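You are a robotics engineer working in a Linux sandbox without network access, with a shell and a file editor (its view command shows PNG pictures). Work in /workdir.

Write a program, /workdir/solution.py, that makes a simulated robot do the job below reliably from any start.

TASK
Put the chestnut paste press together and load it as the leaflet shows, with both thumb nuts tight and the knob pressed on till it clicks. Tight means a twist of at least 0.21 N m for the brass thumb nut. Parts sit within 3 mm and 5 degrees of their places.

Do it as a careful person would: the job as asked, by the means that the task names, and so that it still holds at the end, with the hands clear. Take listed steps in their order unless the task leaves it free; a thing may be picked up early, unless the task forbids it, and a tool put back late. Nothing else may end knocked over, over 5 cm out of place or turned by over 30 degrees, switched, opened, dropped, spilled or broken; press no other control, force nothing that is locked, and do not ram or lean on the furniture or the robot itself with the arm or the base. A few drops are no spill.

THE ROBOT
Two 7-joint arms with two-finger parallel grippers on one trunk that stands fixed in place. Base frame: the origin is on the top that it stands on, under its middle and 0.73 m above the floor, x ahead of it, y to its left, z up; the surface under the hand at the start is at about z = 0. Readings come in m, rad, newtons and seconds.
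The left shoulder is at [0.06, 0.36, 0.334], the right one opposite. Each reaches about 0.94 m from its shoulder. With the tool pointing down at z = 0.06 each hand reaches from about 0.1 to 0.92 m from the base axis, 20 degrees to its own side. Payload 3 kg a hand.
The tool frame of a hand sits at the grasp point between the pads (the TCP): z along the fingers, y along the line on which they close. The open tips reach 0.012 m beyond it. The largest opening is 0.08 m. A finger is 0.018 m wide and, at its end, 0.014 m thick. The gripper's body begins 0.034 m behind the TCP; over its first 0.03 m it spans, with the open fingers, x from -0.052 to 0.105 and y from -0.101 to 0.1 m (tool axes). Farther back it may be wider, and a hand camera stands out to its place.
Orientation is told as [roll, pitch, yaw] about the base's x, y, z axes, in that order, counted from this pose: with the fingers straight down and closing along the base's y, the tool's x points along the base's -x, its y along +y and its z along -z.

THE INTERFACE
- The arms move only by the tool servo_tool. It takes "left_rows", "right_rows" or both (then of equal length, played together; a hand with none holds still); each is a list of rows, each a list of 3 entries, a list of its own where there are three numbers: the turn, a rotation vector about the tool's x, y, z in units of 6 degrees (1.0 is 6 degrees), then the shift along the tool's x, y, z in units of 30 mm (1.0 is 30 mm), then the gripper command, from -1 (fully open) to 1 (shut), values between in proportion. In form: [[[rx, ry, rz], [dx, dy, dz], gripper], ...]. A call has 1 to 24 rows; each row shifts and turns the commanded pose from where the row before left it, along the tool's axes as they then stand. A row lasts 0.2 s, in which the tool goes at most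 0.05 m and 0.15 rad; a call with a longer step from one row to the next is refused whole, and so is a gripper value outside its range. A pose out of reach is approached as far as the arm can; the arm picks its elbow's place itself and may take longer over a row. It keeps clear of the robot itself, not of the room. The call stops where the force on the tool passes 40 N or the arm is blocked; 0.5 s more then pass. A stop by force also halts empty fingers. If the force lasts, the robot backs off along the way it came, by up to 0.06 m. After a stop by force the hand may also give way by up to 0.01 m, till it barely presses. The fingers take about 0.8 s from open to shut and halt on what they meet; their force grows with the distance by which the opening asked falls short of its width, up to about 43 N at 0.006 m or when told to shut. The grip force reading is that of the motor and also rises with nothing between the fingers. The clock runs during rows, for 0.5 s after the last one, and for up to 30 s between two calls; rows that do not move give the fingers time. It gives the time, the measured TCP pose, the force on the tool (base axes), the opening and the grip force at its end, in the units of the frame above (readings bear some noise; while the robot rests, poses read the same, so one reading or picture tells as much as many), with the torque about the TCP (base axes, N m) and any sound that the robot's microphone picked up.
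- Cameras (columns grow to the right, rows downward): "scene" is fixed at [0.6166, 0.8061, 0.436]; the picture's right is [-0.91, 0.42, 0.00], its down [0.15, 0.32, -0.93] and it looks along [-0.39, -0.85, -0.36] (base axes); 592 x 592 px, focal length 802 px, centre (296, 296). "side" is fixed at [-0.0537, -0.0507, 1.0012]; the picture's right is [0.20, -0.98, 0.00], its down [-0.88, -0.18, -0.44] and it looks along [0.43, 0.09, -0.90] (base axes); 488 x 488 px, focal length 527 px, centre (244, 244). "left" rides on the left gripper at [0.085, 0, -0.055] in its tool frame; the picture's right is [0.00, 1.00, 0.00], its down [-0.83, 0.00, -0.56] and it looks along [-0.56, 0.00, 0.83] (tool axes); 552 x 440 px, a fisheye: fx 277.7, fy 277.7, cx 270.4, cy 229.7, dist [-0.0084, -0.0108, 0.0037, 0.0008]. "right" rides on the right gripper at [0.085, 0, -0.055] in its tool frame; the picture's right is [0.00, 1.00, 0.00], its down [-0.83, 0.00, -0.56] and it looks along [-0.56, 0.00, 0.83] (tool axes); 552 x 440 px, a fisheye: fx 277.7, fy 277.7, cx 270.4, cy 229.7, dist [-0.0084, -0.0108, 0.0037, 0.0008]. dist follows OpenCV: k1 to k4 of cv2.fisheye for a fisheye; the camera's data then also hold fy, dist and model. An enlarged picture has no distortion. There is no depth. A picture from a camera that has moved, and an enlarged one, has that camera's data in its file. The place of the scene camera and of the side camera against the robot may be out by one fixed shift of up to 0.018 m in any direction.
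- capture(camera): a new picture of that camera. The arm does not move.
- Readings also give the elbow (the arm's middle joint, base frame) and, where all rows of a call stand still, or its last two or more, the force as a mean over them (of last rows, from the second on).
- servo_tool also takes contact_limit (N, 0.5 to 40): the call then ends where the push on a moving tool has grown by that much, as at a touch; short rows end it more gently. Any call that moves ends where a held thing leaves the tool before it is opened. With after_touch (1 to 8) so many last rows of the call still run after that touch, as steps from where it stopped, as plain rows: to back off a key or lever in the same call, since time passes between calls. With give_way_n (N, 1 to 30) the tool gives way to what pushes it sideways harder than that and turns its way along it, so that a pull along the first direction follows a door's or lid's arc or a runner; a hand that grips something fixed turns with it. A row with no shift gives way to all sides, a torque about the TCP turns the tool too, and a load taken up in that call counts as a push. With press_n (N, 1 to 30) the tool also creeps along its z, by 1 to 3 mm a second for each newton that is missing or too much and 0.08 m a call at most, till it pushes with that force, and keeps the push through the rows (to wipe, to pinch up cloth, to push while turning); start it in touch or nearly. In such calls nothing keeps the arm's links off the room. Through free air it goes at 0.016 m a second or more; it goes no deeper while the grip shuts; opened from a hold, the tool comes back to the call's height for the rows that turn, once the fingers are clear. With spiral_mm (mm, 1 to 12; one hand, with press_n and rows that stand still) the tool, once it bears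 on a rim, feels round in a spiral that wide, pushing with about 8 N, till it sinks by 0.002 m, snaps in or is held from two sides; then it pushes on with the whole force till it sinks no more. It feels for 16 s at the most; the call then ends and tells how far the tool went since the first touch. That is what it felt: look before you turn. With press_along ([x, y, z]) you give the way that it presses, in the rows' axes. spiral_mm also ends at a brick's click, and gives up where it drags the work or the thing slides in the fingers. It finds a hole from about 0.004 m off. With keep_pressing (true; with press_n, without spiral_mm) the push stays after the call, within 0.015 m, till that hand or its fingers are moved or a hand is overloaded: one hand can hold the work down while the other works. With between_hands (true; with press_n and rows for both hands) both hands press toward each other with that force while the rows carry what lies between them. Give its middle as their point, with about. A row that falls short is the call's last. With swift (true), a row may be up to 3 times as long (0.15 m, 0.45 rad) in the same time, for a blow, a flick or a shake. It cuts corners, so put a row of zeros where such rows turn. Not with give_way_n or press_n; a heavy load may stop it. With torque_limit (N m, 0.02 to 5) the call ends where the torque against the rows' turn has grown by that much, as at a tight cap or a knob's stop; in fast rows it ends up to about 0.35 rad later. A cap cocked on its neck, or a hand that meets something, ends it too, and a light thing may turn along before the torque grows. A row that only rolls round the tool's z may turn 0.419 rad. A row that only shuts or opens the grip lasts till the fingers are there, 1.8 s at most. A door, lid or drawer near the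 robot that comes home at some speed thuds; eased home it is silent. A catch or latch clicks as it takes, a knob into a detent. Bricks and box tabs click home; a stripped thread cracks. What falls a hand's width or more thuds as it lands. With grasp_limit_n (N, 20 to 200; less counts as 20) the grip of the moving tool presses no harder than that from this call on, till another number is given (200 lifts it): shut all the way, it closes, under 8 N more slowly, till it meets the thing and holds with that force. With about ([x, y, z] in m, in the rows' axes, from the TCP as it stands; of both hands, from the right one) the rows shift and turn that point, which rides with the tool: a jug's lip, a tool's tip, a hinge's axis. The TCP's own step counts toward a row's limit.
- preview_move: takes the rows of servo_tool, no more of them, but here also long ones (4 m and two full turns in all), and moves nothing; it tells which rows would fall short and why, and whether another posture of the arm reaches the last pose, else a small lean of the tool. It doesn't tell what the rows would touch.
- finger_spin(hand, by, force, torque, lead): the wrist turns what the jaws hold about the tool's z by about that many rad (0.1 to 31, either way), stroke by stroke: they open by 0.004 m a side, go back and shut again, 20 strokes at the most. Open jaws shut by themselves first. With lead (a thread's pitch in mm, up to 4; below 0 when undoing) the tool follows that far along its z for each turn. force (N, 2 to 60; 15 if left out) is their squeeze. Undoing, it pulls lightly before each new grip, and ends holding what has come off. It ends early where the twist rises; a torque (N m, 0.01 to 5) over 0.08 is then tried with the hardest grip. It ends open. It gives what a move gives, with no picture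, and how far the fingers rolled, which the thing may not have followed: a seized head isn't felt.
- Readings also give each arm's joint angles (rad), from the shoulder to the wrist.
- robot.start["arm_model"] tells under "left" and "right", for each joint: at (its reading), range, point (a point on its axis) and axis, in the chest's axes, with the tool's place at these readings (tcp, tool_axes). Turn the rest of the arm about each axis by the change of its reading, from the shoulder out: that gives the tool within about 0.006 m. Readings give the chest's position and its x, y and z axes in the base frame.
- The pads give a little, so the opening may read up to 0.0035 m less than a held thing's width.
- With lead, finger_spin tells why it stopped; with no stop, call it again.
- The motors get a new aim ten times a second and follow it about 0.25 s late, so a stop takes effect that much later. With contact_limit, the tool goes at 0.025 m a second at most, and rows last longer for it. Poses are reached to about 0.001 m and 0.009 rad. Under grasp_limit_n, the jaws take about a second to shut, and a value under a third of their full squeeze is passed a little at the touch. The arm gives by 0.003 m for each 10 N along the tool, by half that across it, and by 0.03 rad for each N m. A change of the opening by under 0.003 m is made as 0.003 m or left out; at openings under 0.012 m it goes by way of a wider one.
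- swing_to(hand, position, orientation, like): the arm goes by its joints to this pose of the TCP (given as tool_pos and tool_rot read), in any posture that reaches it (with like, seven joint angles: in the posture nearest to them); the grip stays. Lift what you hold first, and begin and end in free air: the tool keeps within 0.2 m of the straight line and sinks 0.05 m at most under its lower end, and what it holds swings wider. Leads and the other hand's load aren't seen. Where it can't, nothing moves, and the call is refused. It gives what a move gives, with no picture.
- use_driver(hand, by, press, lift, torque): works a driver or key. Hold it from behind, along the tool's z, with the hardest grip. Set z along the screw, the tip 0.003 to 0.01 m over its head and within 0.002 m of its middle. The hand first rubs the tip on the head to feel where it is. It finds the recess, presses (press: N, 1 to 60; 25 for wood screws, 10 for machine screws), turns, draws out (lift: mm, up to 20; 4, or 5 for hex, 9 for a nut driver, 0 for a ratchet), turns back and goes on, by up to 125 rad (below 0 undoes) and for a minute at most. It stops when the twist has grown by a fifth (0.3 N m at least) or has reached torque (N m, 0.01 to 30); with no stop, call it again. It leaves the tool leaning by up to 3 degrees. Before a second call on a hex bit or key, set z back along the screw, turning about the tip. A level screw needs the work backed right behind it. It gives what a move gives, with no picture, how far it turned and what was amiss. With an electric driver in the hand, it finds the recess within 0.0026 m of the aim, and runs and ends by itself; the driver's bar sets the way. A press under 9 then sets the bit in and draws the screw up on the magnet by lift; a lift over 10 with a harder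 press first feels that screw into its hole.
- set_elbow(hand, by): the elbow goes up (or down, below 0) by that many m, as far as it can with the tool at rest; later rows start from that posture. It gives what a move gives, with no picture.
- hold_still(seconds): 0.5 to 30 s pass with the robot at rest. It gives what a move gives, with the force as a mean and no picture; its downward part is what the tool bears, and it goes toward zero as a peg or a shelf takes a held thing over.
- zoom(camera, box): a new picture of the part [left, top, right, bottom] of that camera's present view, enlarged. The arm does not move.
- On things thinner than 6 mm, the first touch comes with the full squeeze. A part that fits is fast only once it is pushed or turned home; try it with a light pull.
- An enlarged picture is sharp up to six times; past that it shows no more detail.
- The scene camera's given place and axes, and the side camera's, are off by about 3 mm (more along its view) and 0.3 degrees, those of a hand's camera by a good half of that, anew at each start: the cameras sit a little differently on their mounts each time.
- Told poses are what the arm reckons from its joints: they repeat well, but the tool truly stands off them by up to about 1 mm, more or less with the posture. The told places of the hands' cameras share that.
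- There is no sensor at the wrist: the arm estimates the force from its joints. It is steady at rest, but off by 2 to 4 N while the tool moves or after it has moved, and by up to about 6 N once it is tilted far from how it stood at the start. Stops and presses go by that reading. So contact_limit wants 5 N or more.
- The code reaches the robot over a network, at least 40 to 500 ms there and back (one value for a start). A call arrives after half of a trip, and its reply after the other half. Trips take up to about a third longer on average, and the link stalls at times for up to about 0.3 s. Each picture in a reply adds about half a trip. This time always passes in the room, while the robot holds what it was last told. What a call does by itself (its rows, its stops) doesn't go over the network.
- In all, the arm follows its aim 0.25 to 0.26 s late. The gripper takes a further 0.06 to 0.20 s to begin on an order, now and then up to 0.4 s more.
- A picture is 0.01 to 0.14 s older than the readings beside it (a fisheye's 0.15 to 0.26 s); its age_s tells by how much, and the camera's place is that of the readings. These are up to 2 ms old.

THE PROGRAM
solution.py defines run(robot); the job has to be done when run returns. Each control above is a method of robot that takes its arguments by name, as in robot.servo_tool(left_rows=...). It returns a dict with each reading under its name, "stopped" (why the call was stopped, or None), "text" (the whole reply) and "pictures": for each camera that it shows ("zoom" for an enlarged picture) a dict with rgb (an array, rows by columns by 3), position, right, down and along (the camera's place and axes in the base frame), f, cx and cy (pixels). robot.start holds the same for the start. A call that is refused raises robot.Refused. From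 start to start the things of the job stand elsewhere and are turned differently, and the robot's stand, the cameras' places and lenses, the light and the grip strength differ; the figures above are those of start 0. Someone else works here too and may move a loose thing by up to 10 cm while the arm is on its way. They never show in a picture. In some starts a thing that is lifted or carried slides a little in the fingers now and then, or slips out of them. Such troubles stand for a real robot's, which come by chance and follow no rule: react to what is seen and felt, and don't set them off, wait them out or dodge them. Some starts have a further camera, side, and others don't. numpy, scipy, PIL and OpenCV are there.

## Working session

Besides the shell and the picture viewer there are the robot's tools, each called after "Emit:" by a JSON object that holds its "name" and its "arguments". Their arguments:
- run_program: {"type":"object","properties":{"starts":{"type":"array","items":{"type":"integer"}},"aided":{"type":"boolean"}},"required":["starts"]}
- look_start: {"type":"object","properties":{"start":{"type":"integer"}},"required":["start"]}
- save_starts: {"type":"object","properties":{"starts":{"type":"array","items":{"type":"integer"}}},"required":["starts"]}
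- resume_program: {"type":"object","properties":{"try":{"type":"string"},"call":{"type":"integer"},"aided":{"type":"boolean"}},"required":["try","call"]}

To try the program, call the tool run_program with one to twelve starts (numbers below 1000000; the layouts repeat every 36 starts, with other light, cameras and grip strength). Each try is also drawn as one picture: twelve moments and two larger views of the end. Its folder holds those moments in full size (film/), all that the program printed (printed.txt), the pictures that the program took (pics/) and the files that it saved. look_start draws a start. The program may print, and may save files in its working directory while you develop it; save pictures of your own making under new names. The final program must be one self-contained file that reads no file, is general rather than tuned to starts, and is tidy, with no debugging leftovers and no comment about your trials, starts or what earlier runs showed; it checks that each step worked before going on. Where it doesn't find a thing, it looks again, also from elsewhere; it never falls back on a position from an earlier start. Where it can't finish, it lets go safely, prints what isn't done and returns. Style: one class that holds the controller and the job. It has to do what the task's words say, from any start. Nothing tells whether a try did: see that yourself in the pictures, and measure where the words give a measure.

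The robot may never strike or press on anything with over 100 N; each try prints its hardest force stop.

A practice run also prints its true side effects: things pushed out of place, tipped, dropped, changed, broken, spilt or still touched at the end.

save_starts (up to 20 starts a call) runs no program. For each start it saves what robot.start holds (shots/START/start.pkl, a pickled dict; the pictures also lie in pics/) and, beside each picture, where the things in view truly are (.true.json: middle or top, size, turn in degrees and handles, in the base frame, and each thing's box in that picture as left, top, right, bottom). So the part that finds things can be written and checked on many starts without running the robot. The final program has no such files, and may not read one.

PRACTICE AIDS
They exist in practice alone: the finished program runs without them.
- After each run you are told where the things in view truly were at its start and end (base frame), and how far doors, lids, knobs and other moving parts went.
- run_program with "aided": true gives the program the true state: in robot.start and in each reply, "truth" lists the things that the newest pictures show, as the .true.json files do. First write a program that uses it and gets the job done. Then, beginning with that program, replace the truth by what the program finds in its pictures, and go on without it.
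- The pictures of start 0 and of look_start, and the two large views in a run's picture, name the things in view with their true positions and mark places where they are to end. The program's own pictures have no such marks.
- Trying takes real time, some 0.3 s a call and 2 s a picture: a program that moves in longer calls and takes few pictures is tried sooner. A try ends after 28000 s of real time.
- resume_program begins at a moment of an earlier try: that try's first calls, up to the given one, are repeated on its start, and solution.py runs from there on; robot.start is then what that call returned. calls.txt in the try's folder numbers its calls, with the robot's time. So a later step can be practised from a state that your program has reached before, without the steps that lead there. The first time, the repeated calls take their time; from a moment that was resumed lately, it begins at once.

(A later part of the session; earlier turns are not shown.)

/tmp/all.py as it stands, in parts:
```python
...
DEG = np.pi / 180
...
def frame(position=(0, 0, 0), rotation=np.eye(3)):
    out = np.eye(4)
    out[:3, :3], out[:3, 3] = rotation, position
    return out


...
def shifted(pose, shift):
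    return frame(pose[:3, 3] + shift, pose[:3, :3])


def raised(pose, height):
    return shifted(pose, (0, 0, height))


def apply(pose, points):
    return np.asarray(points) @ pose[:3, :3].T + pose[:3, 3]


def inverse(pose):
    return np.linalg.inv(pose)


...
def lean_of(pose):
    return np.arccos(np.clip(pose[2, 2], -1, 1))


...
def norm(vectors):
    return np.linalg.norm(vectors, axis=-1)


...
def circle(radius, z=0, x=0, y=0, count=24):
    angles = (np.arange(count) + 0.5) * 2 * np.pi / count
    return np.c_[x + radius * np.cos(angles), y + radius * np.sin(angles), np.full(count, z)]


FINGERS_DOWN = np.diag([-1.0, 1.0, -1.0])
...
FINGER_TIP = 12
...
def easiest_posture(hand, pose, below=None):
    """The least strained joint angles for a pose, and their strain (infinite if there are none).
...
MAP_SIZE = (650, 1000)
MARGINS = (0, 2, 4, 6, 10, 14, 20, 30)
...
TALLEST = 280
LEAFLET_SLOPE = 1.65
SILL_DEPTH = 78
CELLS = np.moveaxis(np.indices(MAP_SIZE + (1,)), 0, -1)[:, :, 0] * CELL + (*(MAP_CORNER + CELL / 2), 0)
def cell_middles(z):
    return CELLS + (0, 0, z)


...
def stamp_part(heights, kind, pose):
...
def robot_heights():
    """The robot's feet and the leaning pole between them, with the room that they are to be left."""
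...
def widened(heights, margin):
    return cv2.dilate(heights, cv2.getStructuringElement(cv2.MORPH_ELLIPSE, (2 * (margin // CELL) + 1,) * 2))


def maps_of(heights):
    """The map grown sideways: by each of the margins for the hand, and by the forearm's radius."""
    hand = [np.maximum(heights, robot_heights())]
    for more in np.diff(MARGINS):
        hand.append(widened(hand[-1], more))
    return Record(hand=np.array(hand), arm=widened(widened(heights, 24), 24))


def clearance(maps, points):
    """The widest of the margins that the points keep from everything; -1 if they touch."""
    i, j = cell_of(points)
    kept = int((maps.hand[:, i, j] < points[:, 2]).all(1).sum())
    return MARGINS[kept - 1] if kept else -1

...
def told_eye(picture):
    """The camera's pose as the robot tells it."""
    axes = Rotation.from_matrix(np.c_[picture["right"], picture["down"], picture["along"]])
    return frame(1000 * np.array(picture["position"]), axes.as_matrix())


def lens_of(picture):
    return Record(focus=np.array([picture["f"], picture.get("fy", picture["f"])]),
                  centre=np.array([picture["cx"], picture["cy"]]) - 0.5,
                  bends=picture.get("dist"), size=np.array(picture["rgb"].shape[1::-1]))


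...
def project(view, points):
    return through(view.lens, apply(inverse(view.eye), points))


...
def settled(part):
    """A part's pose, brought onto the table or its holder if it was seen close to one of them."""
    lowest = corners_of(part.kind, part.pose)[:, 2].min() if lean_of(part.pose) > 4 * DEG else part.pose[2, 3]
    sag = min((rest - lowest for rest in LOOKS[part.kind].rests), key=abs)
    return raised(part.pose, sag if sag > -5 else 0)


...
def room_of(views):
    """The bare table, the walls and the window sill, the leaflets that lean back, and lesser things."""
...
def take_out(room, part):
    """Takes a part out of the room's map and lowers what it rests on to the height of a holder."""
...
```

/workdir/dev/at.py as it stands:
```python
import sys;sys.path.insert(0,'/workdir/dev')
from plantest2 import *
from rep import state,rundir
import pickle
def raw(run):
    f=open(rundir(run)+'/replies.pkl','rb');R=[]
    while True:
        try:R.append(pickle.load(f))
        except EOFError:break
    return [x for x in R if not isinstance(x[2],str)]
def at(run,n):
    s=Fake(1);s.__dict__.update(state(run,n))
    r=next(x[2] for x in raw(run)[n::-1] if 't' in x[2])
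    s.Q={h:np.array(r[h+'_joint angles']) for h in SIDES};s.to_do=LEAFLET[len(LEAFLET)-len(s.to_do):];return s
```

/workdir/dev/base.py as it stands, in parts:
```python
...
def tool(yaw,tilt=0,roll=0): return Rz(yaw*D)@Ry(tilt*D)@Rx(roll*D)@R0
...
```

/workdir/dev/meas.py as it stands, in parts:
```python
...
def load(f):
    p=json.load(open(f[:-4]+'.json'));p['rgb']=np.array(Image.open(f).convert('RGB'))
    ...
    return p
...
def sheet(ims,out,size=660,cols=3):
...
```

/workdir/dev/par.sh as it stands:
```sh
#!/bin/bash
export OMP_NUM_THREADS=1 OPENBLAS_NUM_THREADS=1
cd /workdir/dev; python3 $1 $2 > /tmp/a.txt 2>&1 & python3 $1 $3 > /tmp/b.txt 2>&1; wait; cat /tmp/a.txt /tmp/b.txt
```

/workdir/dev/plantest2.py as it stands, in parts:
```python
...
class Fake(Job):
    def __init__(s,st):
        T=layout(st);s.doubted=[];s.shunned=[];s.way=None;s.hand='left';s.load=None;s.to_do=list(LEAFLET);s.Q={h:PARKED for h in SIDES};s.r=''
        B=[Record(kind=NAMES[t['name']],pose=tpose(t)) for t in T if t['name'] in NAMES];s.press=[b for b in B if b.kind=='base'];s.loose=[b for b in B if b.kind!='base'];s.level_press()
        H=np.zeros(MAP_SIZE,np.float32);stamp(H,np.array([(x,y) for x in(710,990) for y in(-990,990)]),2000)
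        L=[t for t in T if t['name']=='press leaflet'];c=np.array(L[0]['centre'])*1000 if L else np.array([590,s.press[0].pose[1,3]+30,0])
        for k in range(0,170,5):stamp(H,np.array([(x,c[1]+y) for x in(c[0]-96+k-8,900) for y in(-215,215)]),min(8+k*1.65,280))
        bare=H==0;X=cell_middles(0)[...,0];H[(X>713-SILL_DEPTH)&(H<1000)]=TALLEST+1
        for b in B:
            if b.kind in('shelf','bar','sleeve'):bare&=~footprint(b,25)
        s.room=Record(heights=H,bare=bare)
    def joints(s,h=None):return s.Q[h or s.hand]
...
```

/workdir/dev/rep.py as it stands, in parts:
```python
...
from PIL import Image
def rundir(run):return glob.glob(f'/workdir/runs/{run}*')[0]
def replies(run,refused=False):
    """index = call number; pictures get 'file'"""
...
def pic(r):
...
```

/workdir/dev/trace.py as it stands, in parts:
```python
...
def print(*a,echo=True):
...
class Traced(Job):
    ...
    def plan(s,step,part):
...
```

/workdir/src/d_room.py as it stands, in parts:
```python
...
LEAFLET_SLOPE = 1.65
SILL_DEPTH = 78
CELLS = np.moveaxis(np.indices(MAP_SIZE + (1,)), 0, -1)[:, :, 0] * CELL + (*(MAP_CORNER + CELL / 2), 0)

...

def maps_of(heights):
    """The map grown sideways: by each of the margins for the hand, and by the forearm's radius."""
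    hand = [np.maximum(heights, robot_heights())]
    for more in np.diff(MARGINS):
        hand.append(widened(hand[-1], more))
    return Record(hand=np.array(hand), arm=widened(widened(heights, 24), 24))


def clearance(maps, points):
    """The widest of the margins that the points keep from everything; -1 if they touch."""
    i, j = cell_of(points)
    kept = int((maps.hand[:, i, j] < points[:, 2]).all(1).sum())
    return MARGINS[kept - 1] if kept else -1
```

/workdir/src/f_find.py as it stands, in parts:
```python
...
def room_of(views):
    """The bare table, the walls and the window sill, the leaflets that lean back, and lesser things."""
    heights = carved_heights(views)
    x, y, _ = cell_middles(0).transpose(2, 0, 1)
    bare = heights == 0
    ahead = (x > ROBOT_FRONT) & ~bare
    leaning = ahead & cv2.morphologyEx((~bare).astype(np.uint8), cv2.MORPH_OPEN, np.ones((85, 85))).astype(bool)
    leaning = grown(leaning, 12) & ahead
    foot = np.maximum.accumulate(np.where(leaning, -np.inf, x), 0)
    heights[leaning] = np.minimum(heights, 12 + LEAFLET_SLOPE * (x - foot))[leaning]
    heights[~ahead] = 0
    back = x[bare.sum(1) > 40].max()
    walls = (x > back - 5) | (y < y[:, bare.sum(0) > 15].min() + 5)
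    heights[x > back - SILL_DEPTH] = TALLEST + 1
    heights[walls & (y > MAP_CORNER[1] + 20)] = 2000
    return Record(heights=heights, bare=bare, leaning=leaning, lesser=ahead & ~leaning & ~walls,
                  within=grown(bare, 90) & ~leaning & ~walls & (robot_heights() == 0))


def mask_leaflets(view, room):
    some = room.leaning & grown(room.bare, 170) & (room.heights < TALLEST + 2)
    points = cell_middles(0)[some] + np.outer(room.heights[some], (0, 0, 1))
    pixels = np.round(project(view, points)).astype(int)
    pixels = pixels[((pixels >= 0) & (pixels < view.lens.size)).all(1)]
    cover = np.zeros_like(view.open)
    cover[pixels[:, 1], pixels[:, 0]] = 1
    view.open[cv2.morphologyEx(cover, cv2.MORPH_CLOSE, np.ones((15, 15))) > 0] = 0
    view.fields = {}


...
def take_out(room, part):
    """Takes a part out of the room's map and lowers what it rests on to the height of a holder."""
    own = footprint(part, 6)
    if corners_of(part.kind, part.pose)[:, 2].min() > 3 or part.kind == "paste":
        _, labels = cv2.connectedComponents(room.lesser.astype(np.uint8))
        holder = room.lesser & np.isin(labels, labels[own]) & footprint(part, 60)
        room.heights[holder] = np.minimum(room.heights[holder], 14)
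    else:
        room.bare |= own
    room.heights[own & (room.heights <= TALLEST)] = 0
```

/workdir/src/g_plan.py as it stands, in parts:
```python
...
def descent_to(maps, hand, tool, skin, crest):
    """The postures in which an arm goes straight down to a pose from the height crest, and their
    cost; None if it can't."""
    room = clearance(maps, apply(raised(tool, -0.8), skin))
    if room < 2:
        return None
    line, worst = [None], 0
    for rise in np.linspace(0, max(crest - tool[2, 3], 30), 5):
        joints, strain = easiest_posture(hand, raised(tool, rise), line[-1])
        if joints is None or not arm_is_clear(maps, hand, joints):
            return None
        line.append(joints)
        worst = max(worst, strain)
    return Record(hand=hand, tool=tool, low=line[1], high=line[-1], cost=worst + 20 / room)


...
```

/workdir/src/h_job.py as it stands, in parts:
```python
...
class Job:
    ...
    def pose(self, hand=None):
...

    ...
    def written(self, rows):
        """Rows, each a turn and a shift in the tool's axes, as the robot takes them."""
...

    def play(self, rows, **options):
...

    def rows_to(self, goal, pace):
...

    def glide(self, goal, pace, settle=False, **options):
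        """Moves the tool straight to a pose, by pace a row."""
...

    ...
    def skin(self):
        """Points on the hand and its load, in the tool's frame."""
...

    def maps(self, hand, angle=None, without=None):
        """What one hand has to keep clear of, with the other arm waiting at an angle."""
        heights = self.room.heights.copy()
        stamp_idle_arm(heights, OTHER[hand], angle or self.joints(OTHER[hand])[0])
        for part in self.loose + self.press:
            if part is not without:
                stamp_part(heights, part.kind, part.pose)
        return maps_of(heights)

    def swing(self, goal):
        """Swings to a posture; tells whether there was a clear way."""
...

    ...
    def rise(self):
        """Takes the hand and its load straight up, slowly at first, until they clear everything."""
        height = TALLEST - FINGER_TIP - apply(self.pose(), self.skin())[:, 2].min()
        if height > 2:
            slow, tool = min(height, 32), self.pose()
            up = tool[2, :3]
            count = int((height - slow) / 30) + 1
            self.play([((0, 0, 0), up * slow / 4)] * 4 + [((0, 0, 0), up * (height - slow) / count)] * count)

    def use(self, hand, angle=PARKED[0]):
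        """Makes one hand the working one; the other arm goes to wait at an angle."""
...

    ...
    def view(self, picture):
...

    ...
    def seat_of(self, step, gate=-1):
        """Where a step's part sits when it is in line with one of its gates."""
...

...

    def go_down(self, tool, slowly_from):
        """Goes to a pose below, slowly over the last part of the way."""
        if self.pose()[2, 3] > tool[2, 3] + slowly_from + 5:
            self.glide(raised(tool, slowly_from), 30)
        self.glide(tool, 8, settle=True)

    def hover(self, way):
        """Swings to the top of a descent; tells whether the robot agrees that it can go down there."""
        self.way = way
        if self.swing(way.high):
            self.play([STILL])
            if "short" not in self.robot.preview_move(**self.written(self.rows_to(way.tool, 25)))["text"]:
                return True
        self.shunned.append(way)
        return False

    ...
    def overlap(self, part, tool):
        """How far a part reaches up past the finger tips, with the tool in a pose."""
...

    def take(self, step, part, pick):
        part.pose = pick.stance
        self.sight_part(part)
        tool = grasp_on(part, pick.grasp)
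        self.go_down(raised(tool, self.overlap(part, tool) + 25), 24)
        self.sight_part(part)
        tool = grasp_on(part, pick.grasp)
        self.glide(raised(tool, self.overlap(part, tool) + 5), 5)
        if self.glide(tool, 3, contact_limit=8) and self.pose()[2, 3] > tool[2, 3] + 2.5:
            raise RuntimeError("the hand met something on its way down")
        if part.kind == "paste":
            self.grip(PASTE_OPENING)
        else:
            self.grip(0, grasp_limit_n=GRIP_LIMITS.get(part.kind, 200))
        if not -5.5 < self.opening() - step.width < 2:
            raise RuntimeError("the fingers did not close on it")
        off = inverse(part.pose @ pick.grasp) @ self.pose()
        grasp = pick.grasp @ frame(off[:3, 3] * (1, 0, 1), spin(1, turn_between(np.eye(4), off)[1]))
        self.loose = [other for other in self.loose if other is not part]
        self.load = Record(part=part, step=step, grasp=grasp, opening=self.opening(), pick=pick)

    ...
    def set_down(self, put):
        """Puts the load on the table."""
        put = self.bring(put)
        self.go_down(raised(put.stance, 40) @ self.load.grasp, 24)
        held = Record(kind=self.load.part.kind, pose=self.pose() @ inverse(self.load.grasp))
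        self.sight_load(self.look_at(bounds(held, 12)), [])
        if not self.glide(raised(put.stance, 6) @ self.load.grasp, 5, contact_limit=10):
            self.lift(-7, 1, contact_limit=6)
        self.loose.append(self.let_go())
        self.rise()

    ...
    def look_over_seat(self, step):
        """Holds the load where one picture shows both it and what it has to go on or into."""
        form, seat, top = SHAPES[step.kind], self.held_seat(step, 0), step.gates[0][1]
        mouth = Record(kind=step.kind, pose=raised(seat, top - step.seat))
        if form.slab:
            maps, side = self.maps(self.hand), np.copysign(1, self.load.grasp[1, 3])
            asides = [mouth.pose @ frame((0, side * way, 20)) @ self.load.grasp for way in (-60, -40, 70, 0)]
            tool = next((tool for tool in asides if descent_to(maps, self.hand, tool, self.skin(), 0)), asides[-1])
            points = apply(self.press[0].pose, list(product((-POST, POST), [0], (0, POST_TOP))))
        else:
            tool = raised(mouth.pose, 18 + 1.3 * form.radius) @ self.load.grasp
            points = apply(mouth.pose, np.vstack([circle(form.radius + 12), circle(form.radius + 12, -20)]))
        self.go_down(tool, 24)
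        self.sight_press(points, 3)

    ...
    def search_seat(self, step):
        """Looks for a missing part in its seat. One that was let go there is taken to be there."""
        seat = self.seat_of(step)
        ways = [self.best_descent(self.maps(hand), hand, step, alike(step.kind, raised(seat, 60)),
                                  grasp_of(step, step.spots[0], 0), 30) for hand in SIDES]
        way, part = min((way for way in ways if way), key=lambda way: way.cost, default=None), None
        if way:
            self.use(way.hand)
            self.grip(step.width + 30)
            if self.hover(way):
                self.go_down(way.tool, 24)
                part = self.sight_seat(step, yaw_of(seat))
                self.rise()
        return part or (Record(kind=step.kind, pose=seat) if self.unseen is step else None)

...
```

View /workdir/pics/a.png

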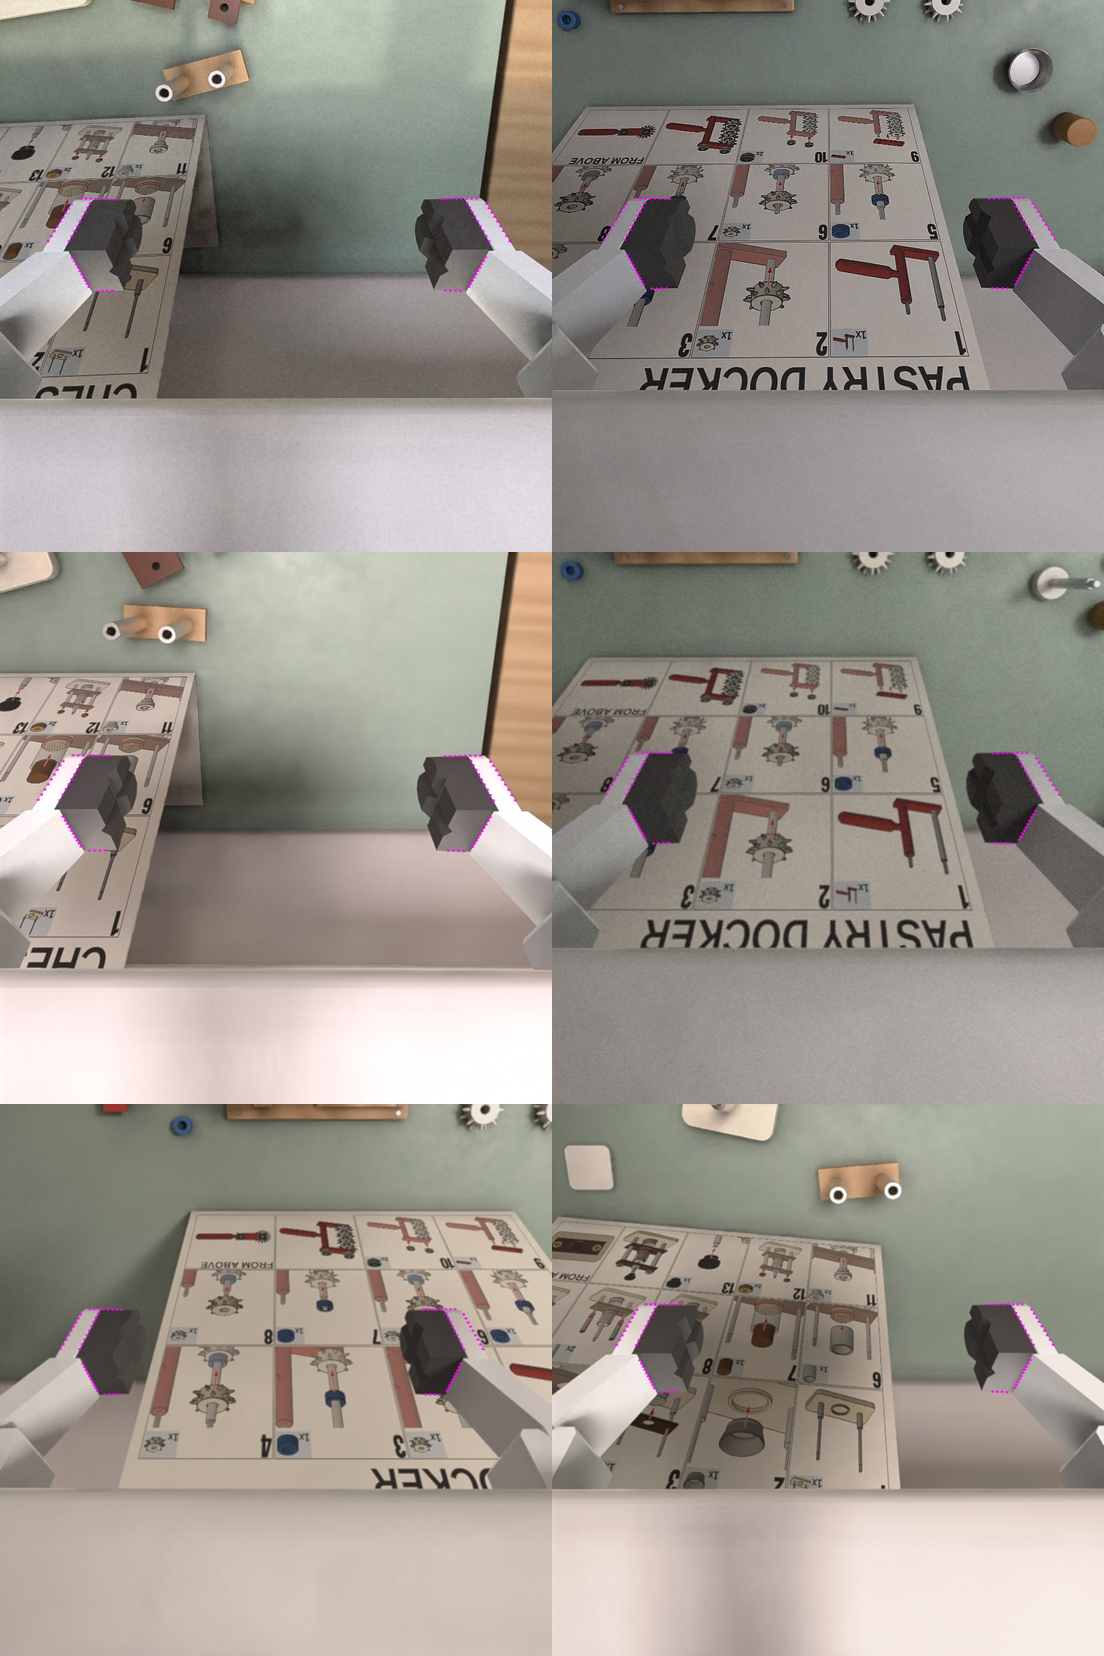

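```bash
cd /workdir && dev/e <<'EOF'
sub('H',"self.room = Record(heights=np.zeros(MAP_SIZE, np.float32))","self.room = Record(heights=np.float32(2000) * (CELLS[..., 0] > UNSEEN_FROM))")
sub('D',"TALLEST = 280\n","UNSEEN_FROM = 650\nTALLEST = 280\n")
sub('H',"min(tool[0, 3], 560)","min(tool[0, 3], 480)")
EOF
cat > dev/plantest3.py <<'EOF'
# offline on real surveyed rooms
from at import *
def first(st):
    d=sorted(glob.glob(f'/workdir/runs/0[3-9]*_start{st}/state3[0-9].z'))[-1];s=at(d.split('/')[-2],int(d.split('state')[-1][:-2]))
    for p in s.loose:p.pose=settled(p)
    return s
def rehearse(s,until=None):
    for step in list(s.to_do):
        if step.kind==until:return
        for k in range(3):
            p=min((s.plan(step,part) for part in s.loose if part.kind==step.kind),key=lambda p:p.cost)
            if p.cost==np.inf:print(step.kind,'NONE',end=', ');part=next(q for q in s.loose if q.kind==step.kind);s.loose=[q for q in s.loose if q is not part];break
            h=p.pick.hand;part=p.part;s.r='';s.w=step.width+12;s.load=None;s.use(h,p.angle);s.swing(p.pick.high);s.loose=[q for q in s.loose if q is not part]
            s.load=Record(part=part,grasp=p.put.grasp);s.swing(p.put.high);s.load=None
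            if p.cost>13 or 'X' in s.r:print(f"{step.kind} {h[0]}{lean_of(p.pick.tool@frame(rotation=FINGERS_DOWN))/DEG:.0f} {p.pick.cost:.0f}+{p.put.cost:.0f}{'' if p.final else 'R'} [{s.r}]",end=', ')
            if p.final:break
            part.pose=p.put.stance;s.loose.append(part)
        part.pose=s.seat_of(step);s.press.append(part);s.to_do.pop(0)
def picture(s):
    H=np.maximum(s.room.heights,robot_heights())
    for p in s.loose+s.press:stamp_part(H,p.kind,p.pose)
    return cv2.applyColorMap((np.sqrt(np.clip(H,0,300)/300)*255).astype(np.uint8),cv2.COLORMAP_TURBO)[100:530,150:900][::-1,::-1,::-1].copy()
if __name__=='__main__':
  for st in map(int,sys.argv[1:]):
    s=first(st);t0=time.time();print(st,end=': ');rehearse(s);print('%.0fs'%(time.time()-t0),flush=True)
EOF
sed -i "s#def rundir(run):return glob.glob(f'/workdir/runs/{run}\*')\[0\]#def rundir(run):return sorted(glob.glob(f'/workdir/runs/{run}*'))[0]#" dev/rep.py
dev/par.sh plantest3.py "3 4 5 6 7" "8 9 10 11"
dev/py <<'EOF'
from plantest3 import *
W=np.vstack([np.hstack([picture(first(st)) for st in pair]) for pair in ((8,10),(11,6))]);Image.fromarray(W).save('/workdir/pics/a.png')
EOF
```

```text
3: shelf l36 2+1R [211], 25s
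4: die r48 1+3 [111], nut l24 8+2R [222], 33s
5: cup l12 2+1R [121], 32s
6: shelf l36 3+1R [211], sleeve l0 2+1R [211], 56s
7: 22s
8: nut NONE, 25s
9: die l48 3+3 [221], 22s
10: bush l36 4+2 [11], knob NONE, 28s
11: cup NONE, shelf NONE, die l60 3+2 [11], barrel r0 5+1R [1X2], sleeve l48 1+6 [11], bush r36 4+3 [122], nut NONE, 58s
```

View /workdir/pics/a.png

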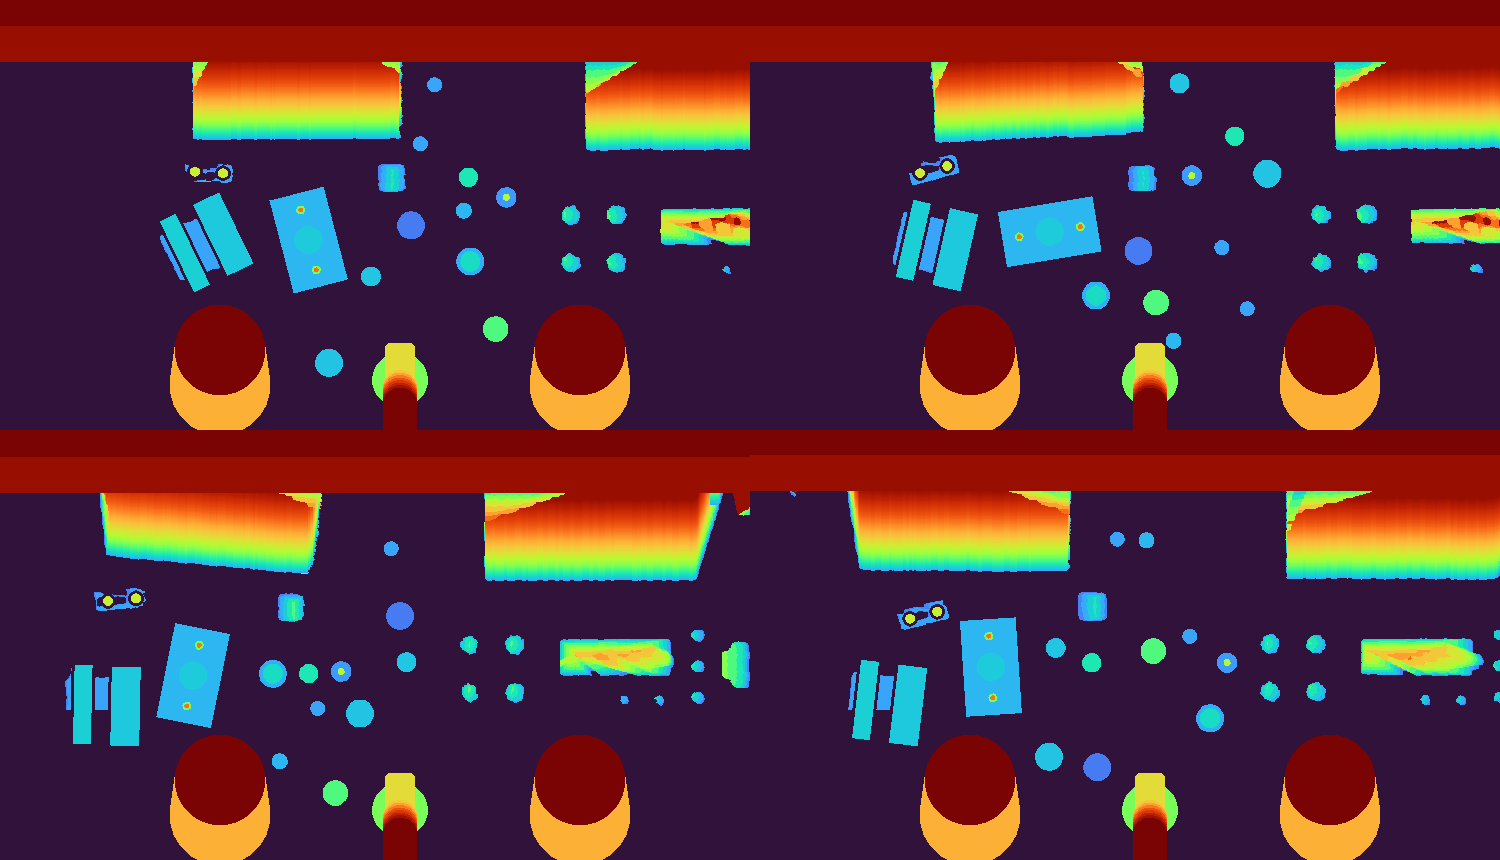

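```bash
cd /workdir && dev/py <<'EOF'
from at import *
from rep import *
ims=[];tags=[]
for st in (8,10,11):
    R=replies(f'033_start{st}')
    for k,p in R[0][2]['pictures'].items():
        if k!='scene' and (st,k) not in((11,'left'),):
            p=dict(p);p['rgb']=np.array(Image.open(p['file']).convert('RGB'));v=Record(lens=lens_of(p),eye=told_eye(p));im=p['rgb'].copy()
            for z,c in((255,(255,0,255)),):
                P=np.array([(640,y,z) for y in range(-100,900,20)],float);P=P[apply(inverse(v.eye),P)[:,2]>10]
                for q in project(v,P):cv2.circle(im,tuple(np.round(q).astype(int).tolist()),1,c,-1)
            ims.append(im);tags.append(f"{st} {k} {np.round(v.eye[:3,3])}")
sheet(ims[:6],tags=tags)
EOF
```

```text
(no output)
```

View /workdir/pics/a.png

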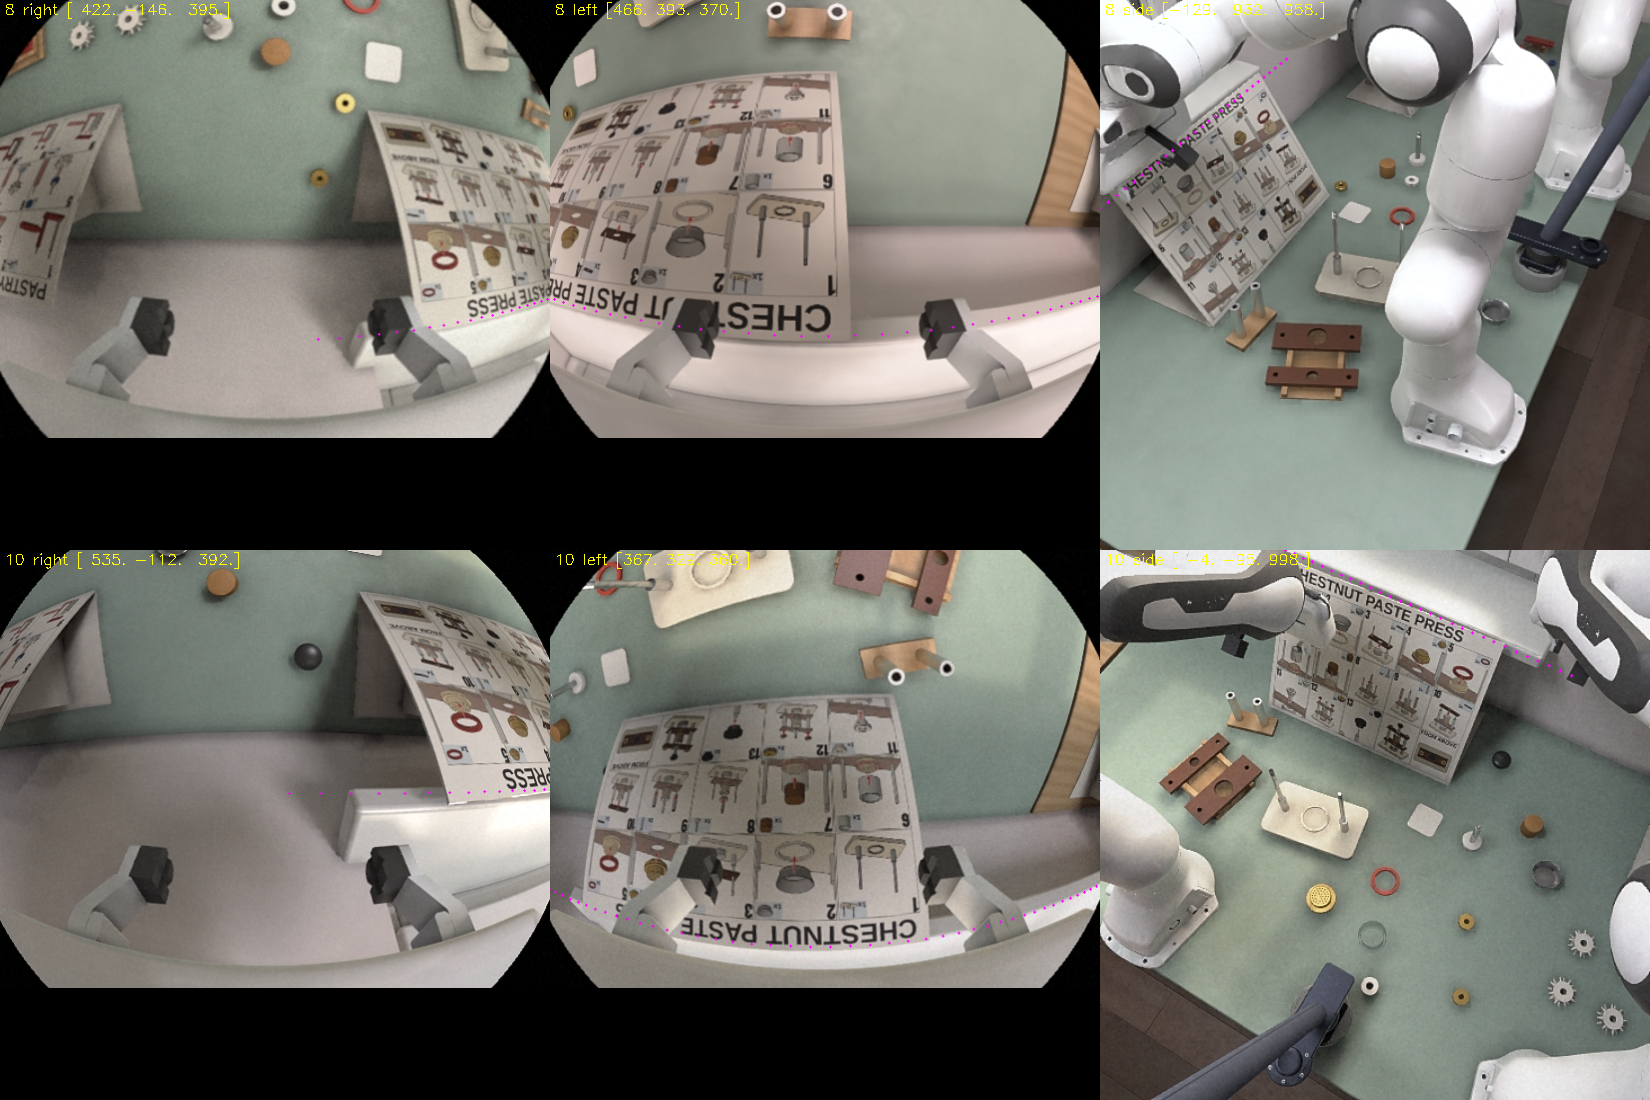

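```bash
cd /workdir && dev/py <<'EOF'
from at import *
from rep import *
R=replies('033_start10');P=R[0][2]['pictures'];ims=[];tags=[]
def crop(k,c,r):
    im=np.array(Image.open(P[k]['file']).convert('RGB'));x,y=max(c[0]-r,0),max(c[1]-r,0);m=cv2.resize(im[y:y+2*r,x:x+2*r],(550,550),interpolation=cv2.INTER_CUBIC);ims.append(m);tags.append(f"{k} origin {x},{y} scale {550/2/r:.2f}")
crop('right',(370,290),55);crop('side',(395,85),28)
v=Record(lens=lens_of({**P['scene'],'rgb':np.zeros((592,592,3))}),eye=told_eye(P['scene']));print(project(v,np.array([[660,-50,240.]])),v.eye[:3,3])
crop('scene',(200,200),200)
sheet(ims,tags=tags)
EOF
```

```text
[[544.86 215.19]] [ 382.1 -744.3  334.7]
```

View /workdir/pics/a.png

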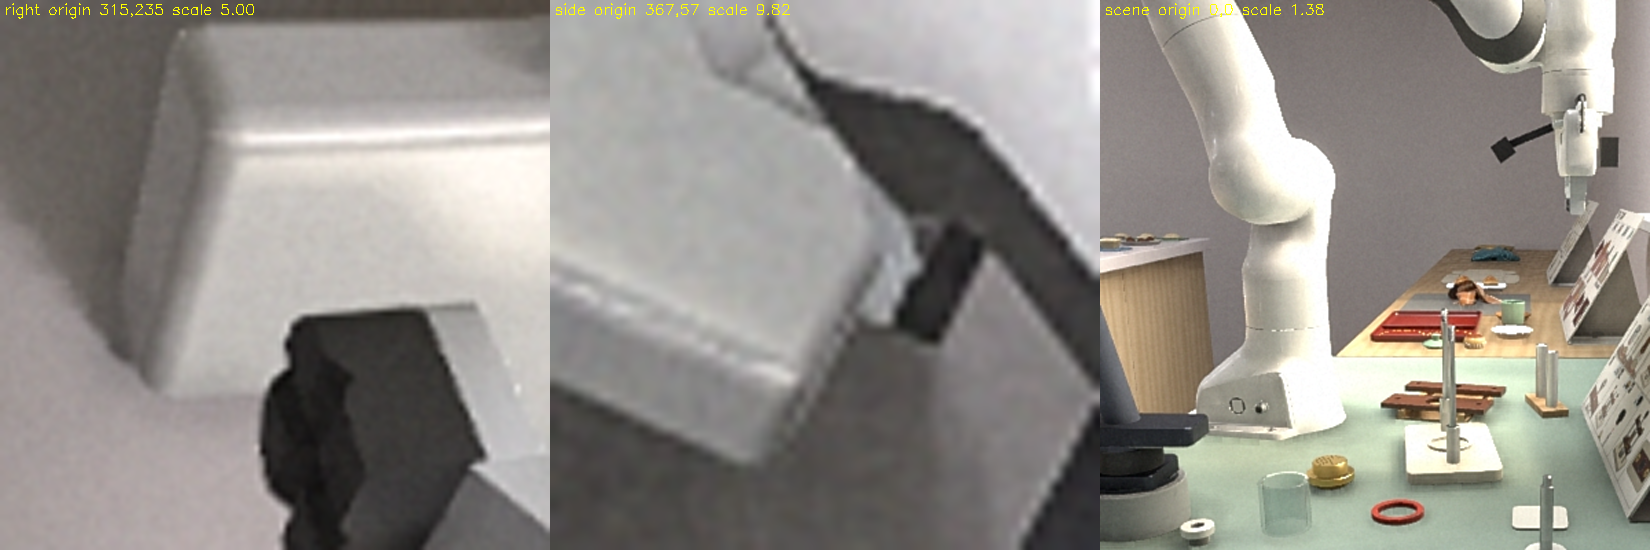

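```bash
cd /workdir && dev/py <<'EOF'
from at import *
from rep import *
from scipy.optimize import least_squares
R=replies('033_start10');P=R[0][2]['pictures'];V={}
for k,p in P.items():
    p['rgb']=np.array(Image.open(p['file']).convert('RGB'));V[k]=Record(lens=lens_of(p),eye=told_eye(p))
def r(x,y):return np.array([315+x/5,235+y/5])-.5
def sd(x,y):return np.array([367+(x-550)/9.82,57+y/9.82])-.5
for name,a,b in(('front bottom',r(178,25),sd(760,467)),('front top',r(215,130),sd(800,390))):
    o=least_squares(lambda X:np.r_[project(V['right'],X[None])[0]-a,project(V['side'],X[None])[0]-b],[660,-50,240.]);print(name,o.x,o.fun)
for name,a in(('wall top',r(155,395)),('wall bottom',r(120,295))):
    o=least_squares(lambda X:np.r_[project(V['right'],X[None])[0]-a,X[0]-715],[660,-50,240.]);print(name,o.x)
im=P['scene']['rgb'][150:350,392:592].copy();im=cv2.resize(im,None,fx=4,fy=4,interpolation=cv2.INTER_CUBIC)
for q in project(V['scene'],np.array([(x,-50,z) for x in(640,660,715) for z in (200,220,255)],float)):cv2.circle(im,tuple(np.round((q+.5-(392,150))*4).astype(int).tolist()),3,(255,0,255),-1)
Image.fromarray(im).save('/workdir/pics/a.png')
EOF
```

```text
front bottom [680.36 -39.9  194.37] [-0.1  -0.33  0.08 -0.72]
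front top [677.34 -41.52 226.52] [-0.07 -0.94  0.73 -1.96]
wall top [715.   -49.6  251.77]
wall bottom [715.   -51.66 228.69]
```

View /workdir/pics/a.png

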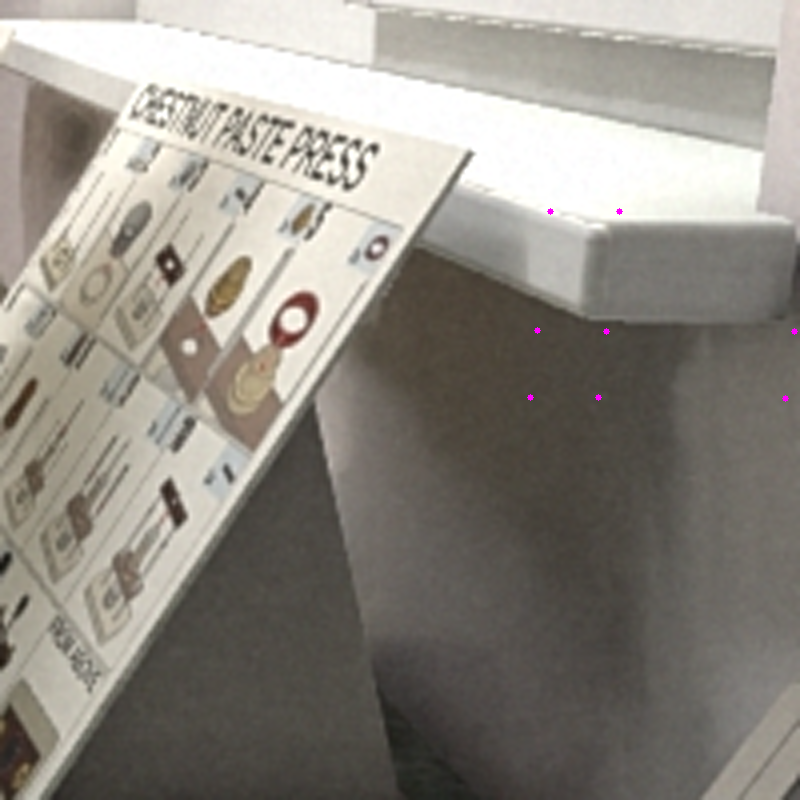

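```bash
cd /workdir
dev/e <<'EOF'
sub('D',"SILL_DEPTH = 78\n","SILL_DEPTH = 62\nSILL_LEVELS = (205, 275)\n")
sub('D','''def maps_of(heights):
    """The map grown sideways: by each of the margins for the hand, and by the forearm's radius."""
''','''def maps_of(heights, brink):
    """The map grown sideways: by each of the margins for the hand, and by the forearm's radius.
    From the brink on, a window sill overhangs the table; only the hand may pass under it."""
''')
sub('D','''    return Record(hand=np.array(hand), arm=widened(widened(heights, 24), 24))
''','''    solid = np.maximum(heights, np.float32(SILL_LEVELS[1]) * (CELLS[..., 0] > brink))
    return Record(hand=np.array(hand), arm=widened(widened(solid, 24), 24), brink=brink)
''')
sub('D','''    kept = int((maps.hand[:, i, j] < points[:, 2]).all(1).sum())
    return MARGINS[kept - 1] if kept else -1
''','''    x, _, z = points.T
    to_sill = maps.brink - x[(z > SILL_LEVELS[0]) & (z < SILL_LEVELS[1])].max(initial=0)
    kept = int(((maps.hand[:, i, j] < z).all(1) & (MARGINS < to_sill)).sum())
    return MARGINS[kept - 1] if kept else -1


def way_out(brink, points):
    """The shift that brings points out from under the sill."""
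    return np.array([min(brink - 15 - points[:, 0].max(), 0), 0, 0])
''')
sub('F','''    heights[leaning] = np.minimum(heights, 12 + LEAFLET_SLOPE * (x - foot))[leaning]
''','''    heights[leaning] = np.minimum(heights, 12 + LEAFLET_SLOPE * (x - foot))[leaning]
    heights[leaning] = np.maximum.accumulate(np.where(leaning, heights - LEAFLET_SLOPE * x, -np.inf), 0)[leaning]
    heights[leaning] = np.minimum(heights + LEAFLET_SLOPE * x, TALLEST)[leaning]
''')
sub('F','''    heights[x > back - SILL_DEPTH] = TALLEST + 1
''','')
sub('F',"    return Record(heights=heights, bare=bare,","    return Record(heights=heights, brink=back - SILL_DEPTH, bare=bare,")
sub('F',"(room.heights < TALLEST + 2)","(room.heights <= TALLEST)")
sub('G','''    """The postures in which an arm goes straight down to a pose from the height crest, and their
    cost; None if it can't."""
    room = clearance(maps, apply(raised(tool, -0.8), skin))
    if room < 2:
        return None
    line, worst = [None], 0
    for rise in np.linspace(0, max(crest - tool[2, 3], 30), 5):
        joints, strain = easiest_posture(hand, raised(tool, rise), line[-1])
''','''    """The postures in which an arm goes down to a pose from the height crest, and their cost; None
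    if it can't."""
    points = apply(tool, skin)
    room, out = clearance(maps, points - (0, 0, 0.8)), way_out(maps.brink, points)
    if room > 0 and out.any():
        room = min(room, clearance(maps, points + (0, 0, 55)), clearance(maps, points + out + (0, 0, 20)))
    if room < 2:
        return None
    line, worst = [None], norm(out) / 30
    for rise in np.linspace(0, max(crest - tool[2, 3], 30), 5):
        joints, strain = easiest_posture(hand, shifted(tool, out * (rise > 0) + (0, 0, rise)), line[-1])
''')
sub('H',"(CELLS[..., 0] > UNSEEN_FROM))","(CELLS[..., 0] > UNSEEN_FROM), brink=UNSEEN_FROM)")
sub('H',"return maps_of(heights)","return maps_of(heights, self.room.brink)")
sub('H','''        """Takes the hand and its load straight up, slowly at first, until they clear everything."""
        height = TALLEST - FINGER_TIP - apply(self.pose(), self.skin())[:, 2].min()
        if height > 2:
            slow, tool = min(height, 32), self.pose()
            up = tool[2, :3]
            count = int((height - slow) / 30) + 1
            self.play([((0, 0, 0), up * slow / 4)] * 4 + [((0, 0, 0), up * (height - slow) / count)] * count)
''','''        """Takes the hand and its load up, slowly at first, until they clear everything."""
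        points = apply(self.pose(), self.skin())
        height, rows = TALLEST - FINGER_TIP - points[:, 2].min(), []
        for way, pace in (((0, 0, min(height, 32)), 8), (way_out(self.room.brink, points), 8),
                          ((0, 0, max(height - 32, 0)), 30)):
            count = int(np.ceil(norm(way) / pace))
            rows += [((0, 0, 0), way @ self.pose()[:3, :3] / max(count, 1))] * count
        if height > 2:
            self.play(rows)
''')
sub('H','''    def go_down(self, tool, slowly_from):
        """Goes to a pose below, slowly over the last part of the way."""
        if self.pose()[2, 3] > tool[2, 3] + slowly_from + 5:
            self.glide(raised(tool, slowly_from), 30)
        self.glide(tool, 8, settle=True)
''','''    def before_sill(self, tool):
        return shifted(tool, way_out(self.room.brink, apply(tool, self.skin())))

    def go_down(self, tool):
        """Goes to a pose below, slowly over the last part of the way."""
        free = self.before_sill(tool)
        if self.pose()[2, 3] > tool[2, 3] + 30:
            self.glide(raised(free, 24), 30)
        if free[0, 3] < tool[0, 3] - 5:
            self.glide(free, 8)
        self.glide(tool, 8, settle=True)
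''')
sub('H','''            if "short" not in self.robot.preview_move(**self.written(self.rows_to(way.tool, 25)))["text"]:''','''            rows = self.rows_to(raised(self.before_sill(way.tool), 0), 25)
            if "short" not in self.robot.preview_move(**self.written(rows))["text"]:''')
sub('H',"raised(self.before_sill(way.tool), 0)","self.before_sill(way.tool)")
sub('H',"self.overlap(part, tool) + 25), 24)","self.overlap(part, tool) + 25))")
sub('H',"@ self.load.grasp, 24)","@ self.load.grasp)")
sub('H',"self.go_down(tool, 24)","self.go_down(tool)")
sub('H',"self.go_down(way.tool, 24)","self.go_down(way.tool)")
sub('dev/plantest2.py',";X=cell_middles(0)[...,0];H[(X>713-SILL_DEPTH)&(H<1000)]=TALLEST+1","")
sub('dev/plantest2.py',"Record(heights=H,bare=bare)","Record(heights=H,bare=bare,brink=651)")
EOF
cat >> dev/at.py <<'EOF'
def resurvey(run,n):
    """views of the survey that ended at call n, with the present code"""
    from rep import replies,pic
    s=at(run,n);R=replies(run);wide=[];close=[]
    for i in range(n,0,-1):
        if R[i][0]=='capture':
            s.hand=R[i][1]['camera'];s.w=80
            for L,j in((wide,i),(close,i+1)):p=pic(R[j][2]);v=s.view(p);v.raw=p['rgb'];L.append(v)
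            if len(wide)==6:break
    return s,wide,close
EOF
dev/py <<'EOF'
from plantest3 import *
ims=[]
for st in range(3,12):
    s,wide,close=resurvey(f'033_start{st}',36 if st==10 else 35);s.room=room_of(wide)
    for p in s.loose:p.pose=settled(p)
    for p in s.press+s.loose:take_out(s.room,p)
    pickle.dump(s.__dict__,open(f'/workdir/dev/room{st}.pkl','wb'));print(st,s.room.brink,end='; ')
    if st in(8,10,11,5):ims.append(picture(s))
Image.fromarray(np.vstack([np.hstack(ims[:2]),np.hstack(ims[2:])])).save('/workdir/pics/a.png')
EOF
python3 - <<'EOF'
p='/workdir/dev/plantest3.py';s=open(p).read()
s=s.replace("def first(st):\n","def first(st):\n    if os.path.exists(f'/workdir/dev/room{st}.pkl'):s=Fake(1);s.__dict__.update(pickle.load(open(f'/workdir/dev/room{st}.pkl','rb')));return s\n    return Fake(st)\n")
open(p,'w').write(s)
EOF
dev/par.sh plantest3.py "8 9 16" "10 17 1"
```

```text
3 651.0; 4 651.0; 5 653.0; 6 653.0; 7 649.0; 8 651.0; 9 653.0; 10 651.0; 11 649.0; 8: nut l36 3+1R [221], 40s
9: die r0 12+2 [111], 26s
16: cup r24 5+1R [22], shelf r0 10+10 [111], 33s
10: bush l36 4+2 [11], 29s
17: die r48 3+2 [111], paste l36 4+3 [211], piston r48 3+1 [211], 25s
1: 31s
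```

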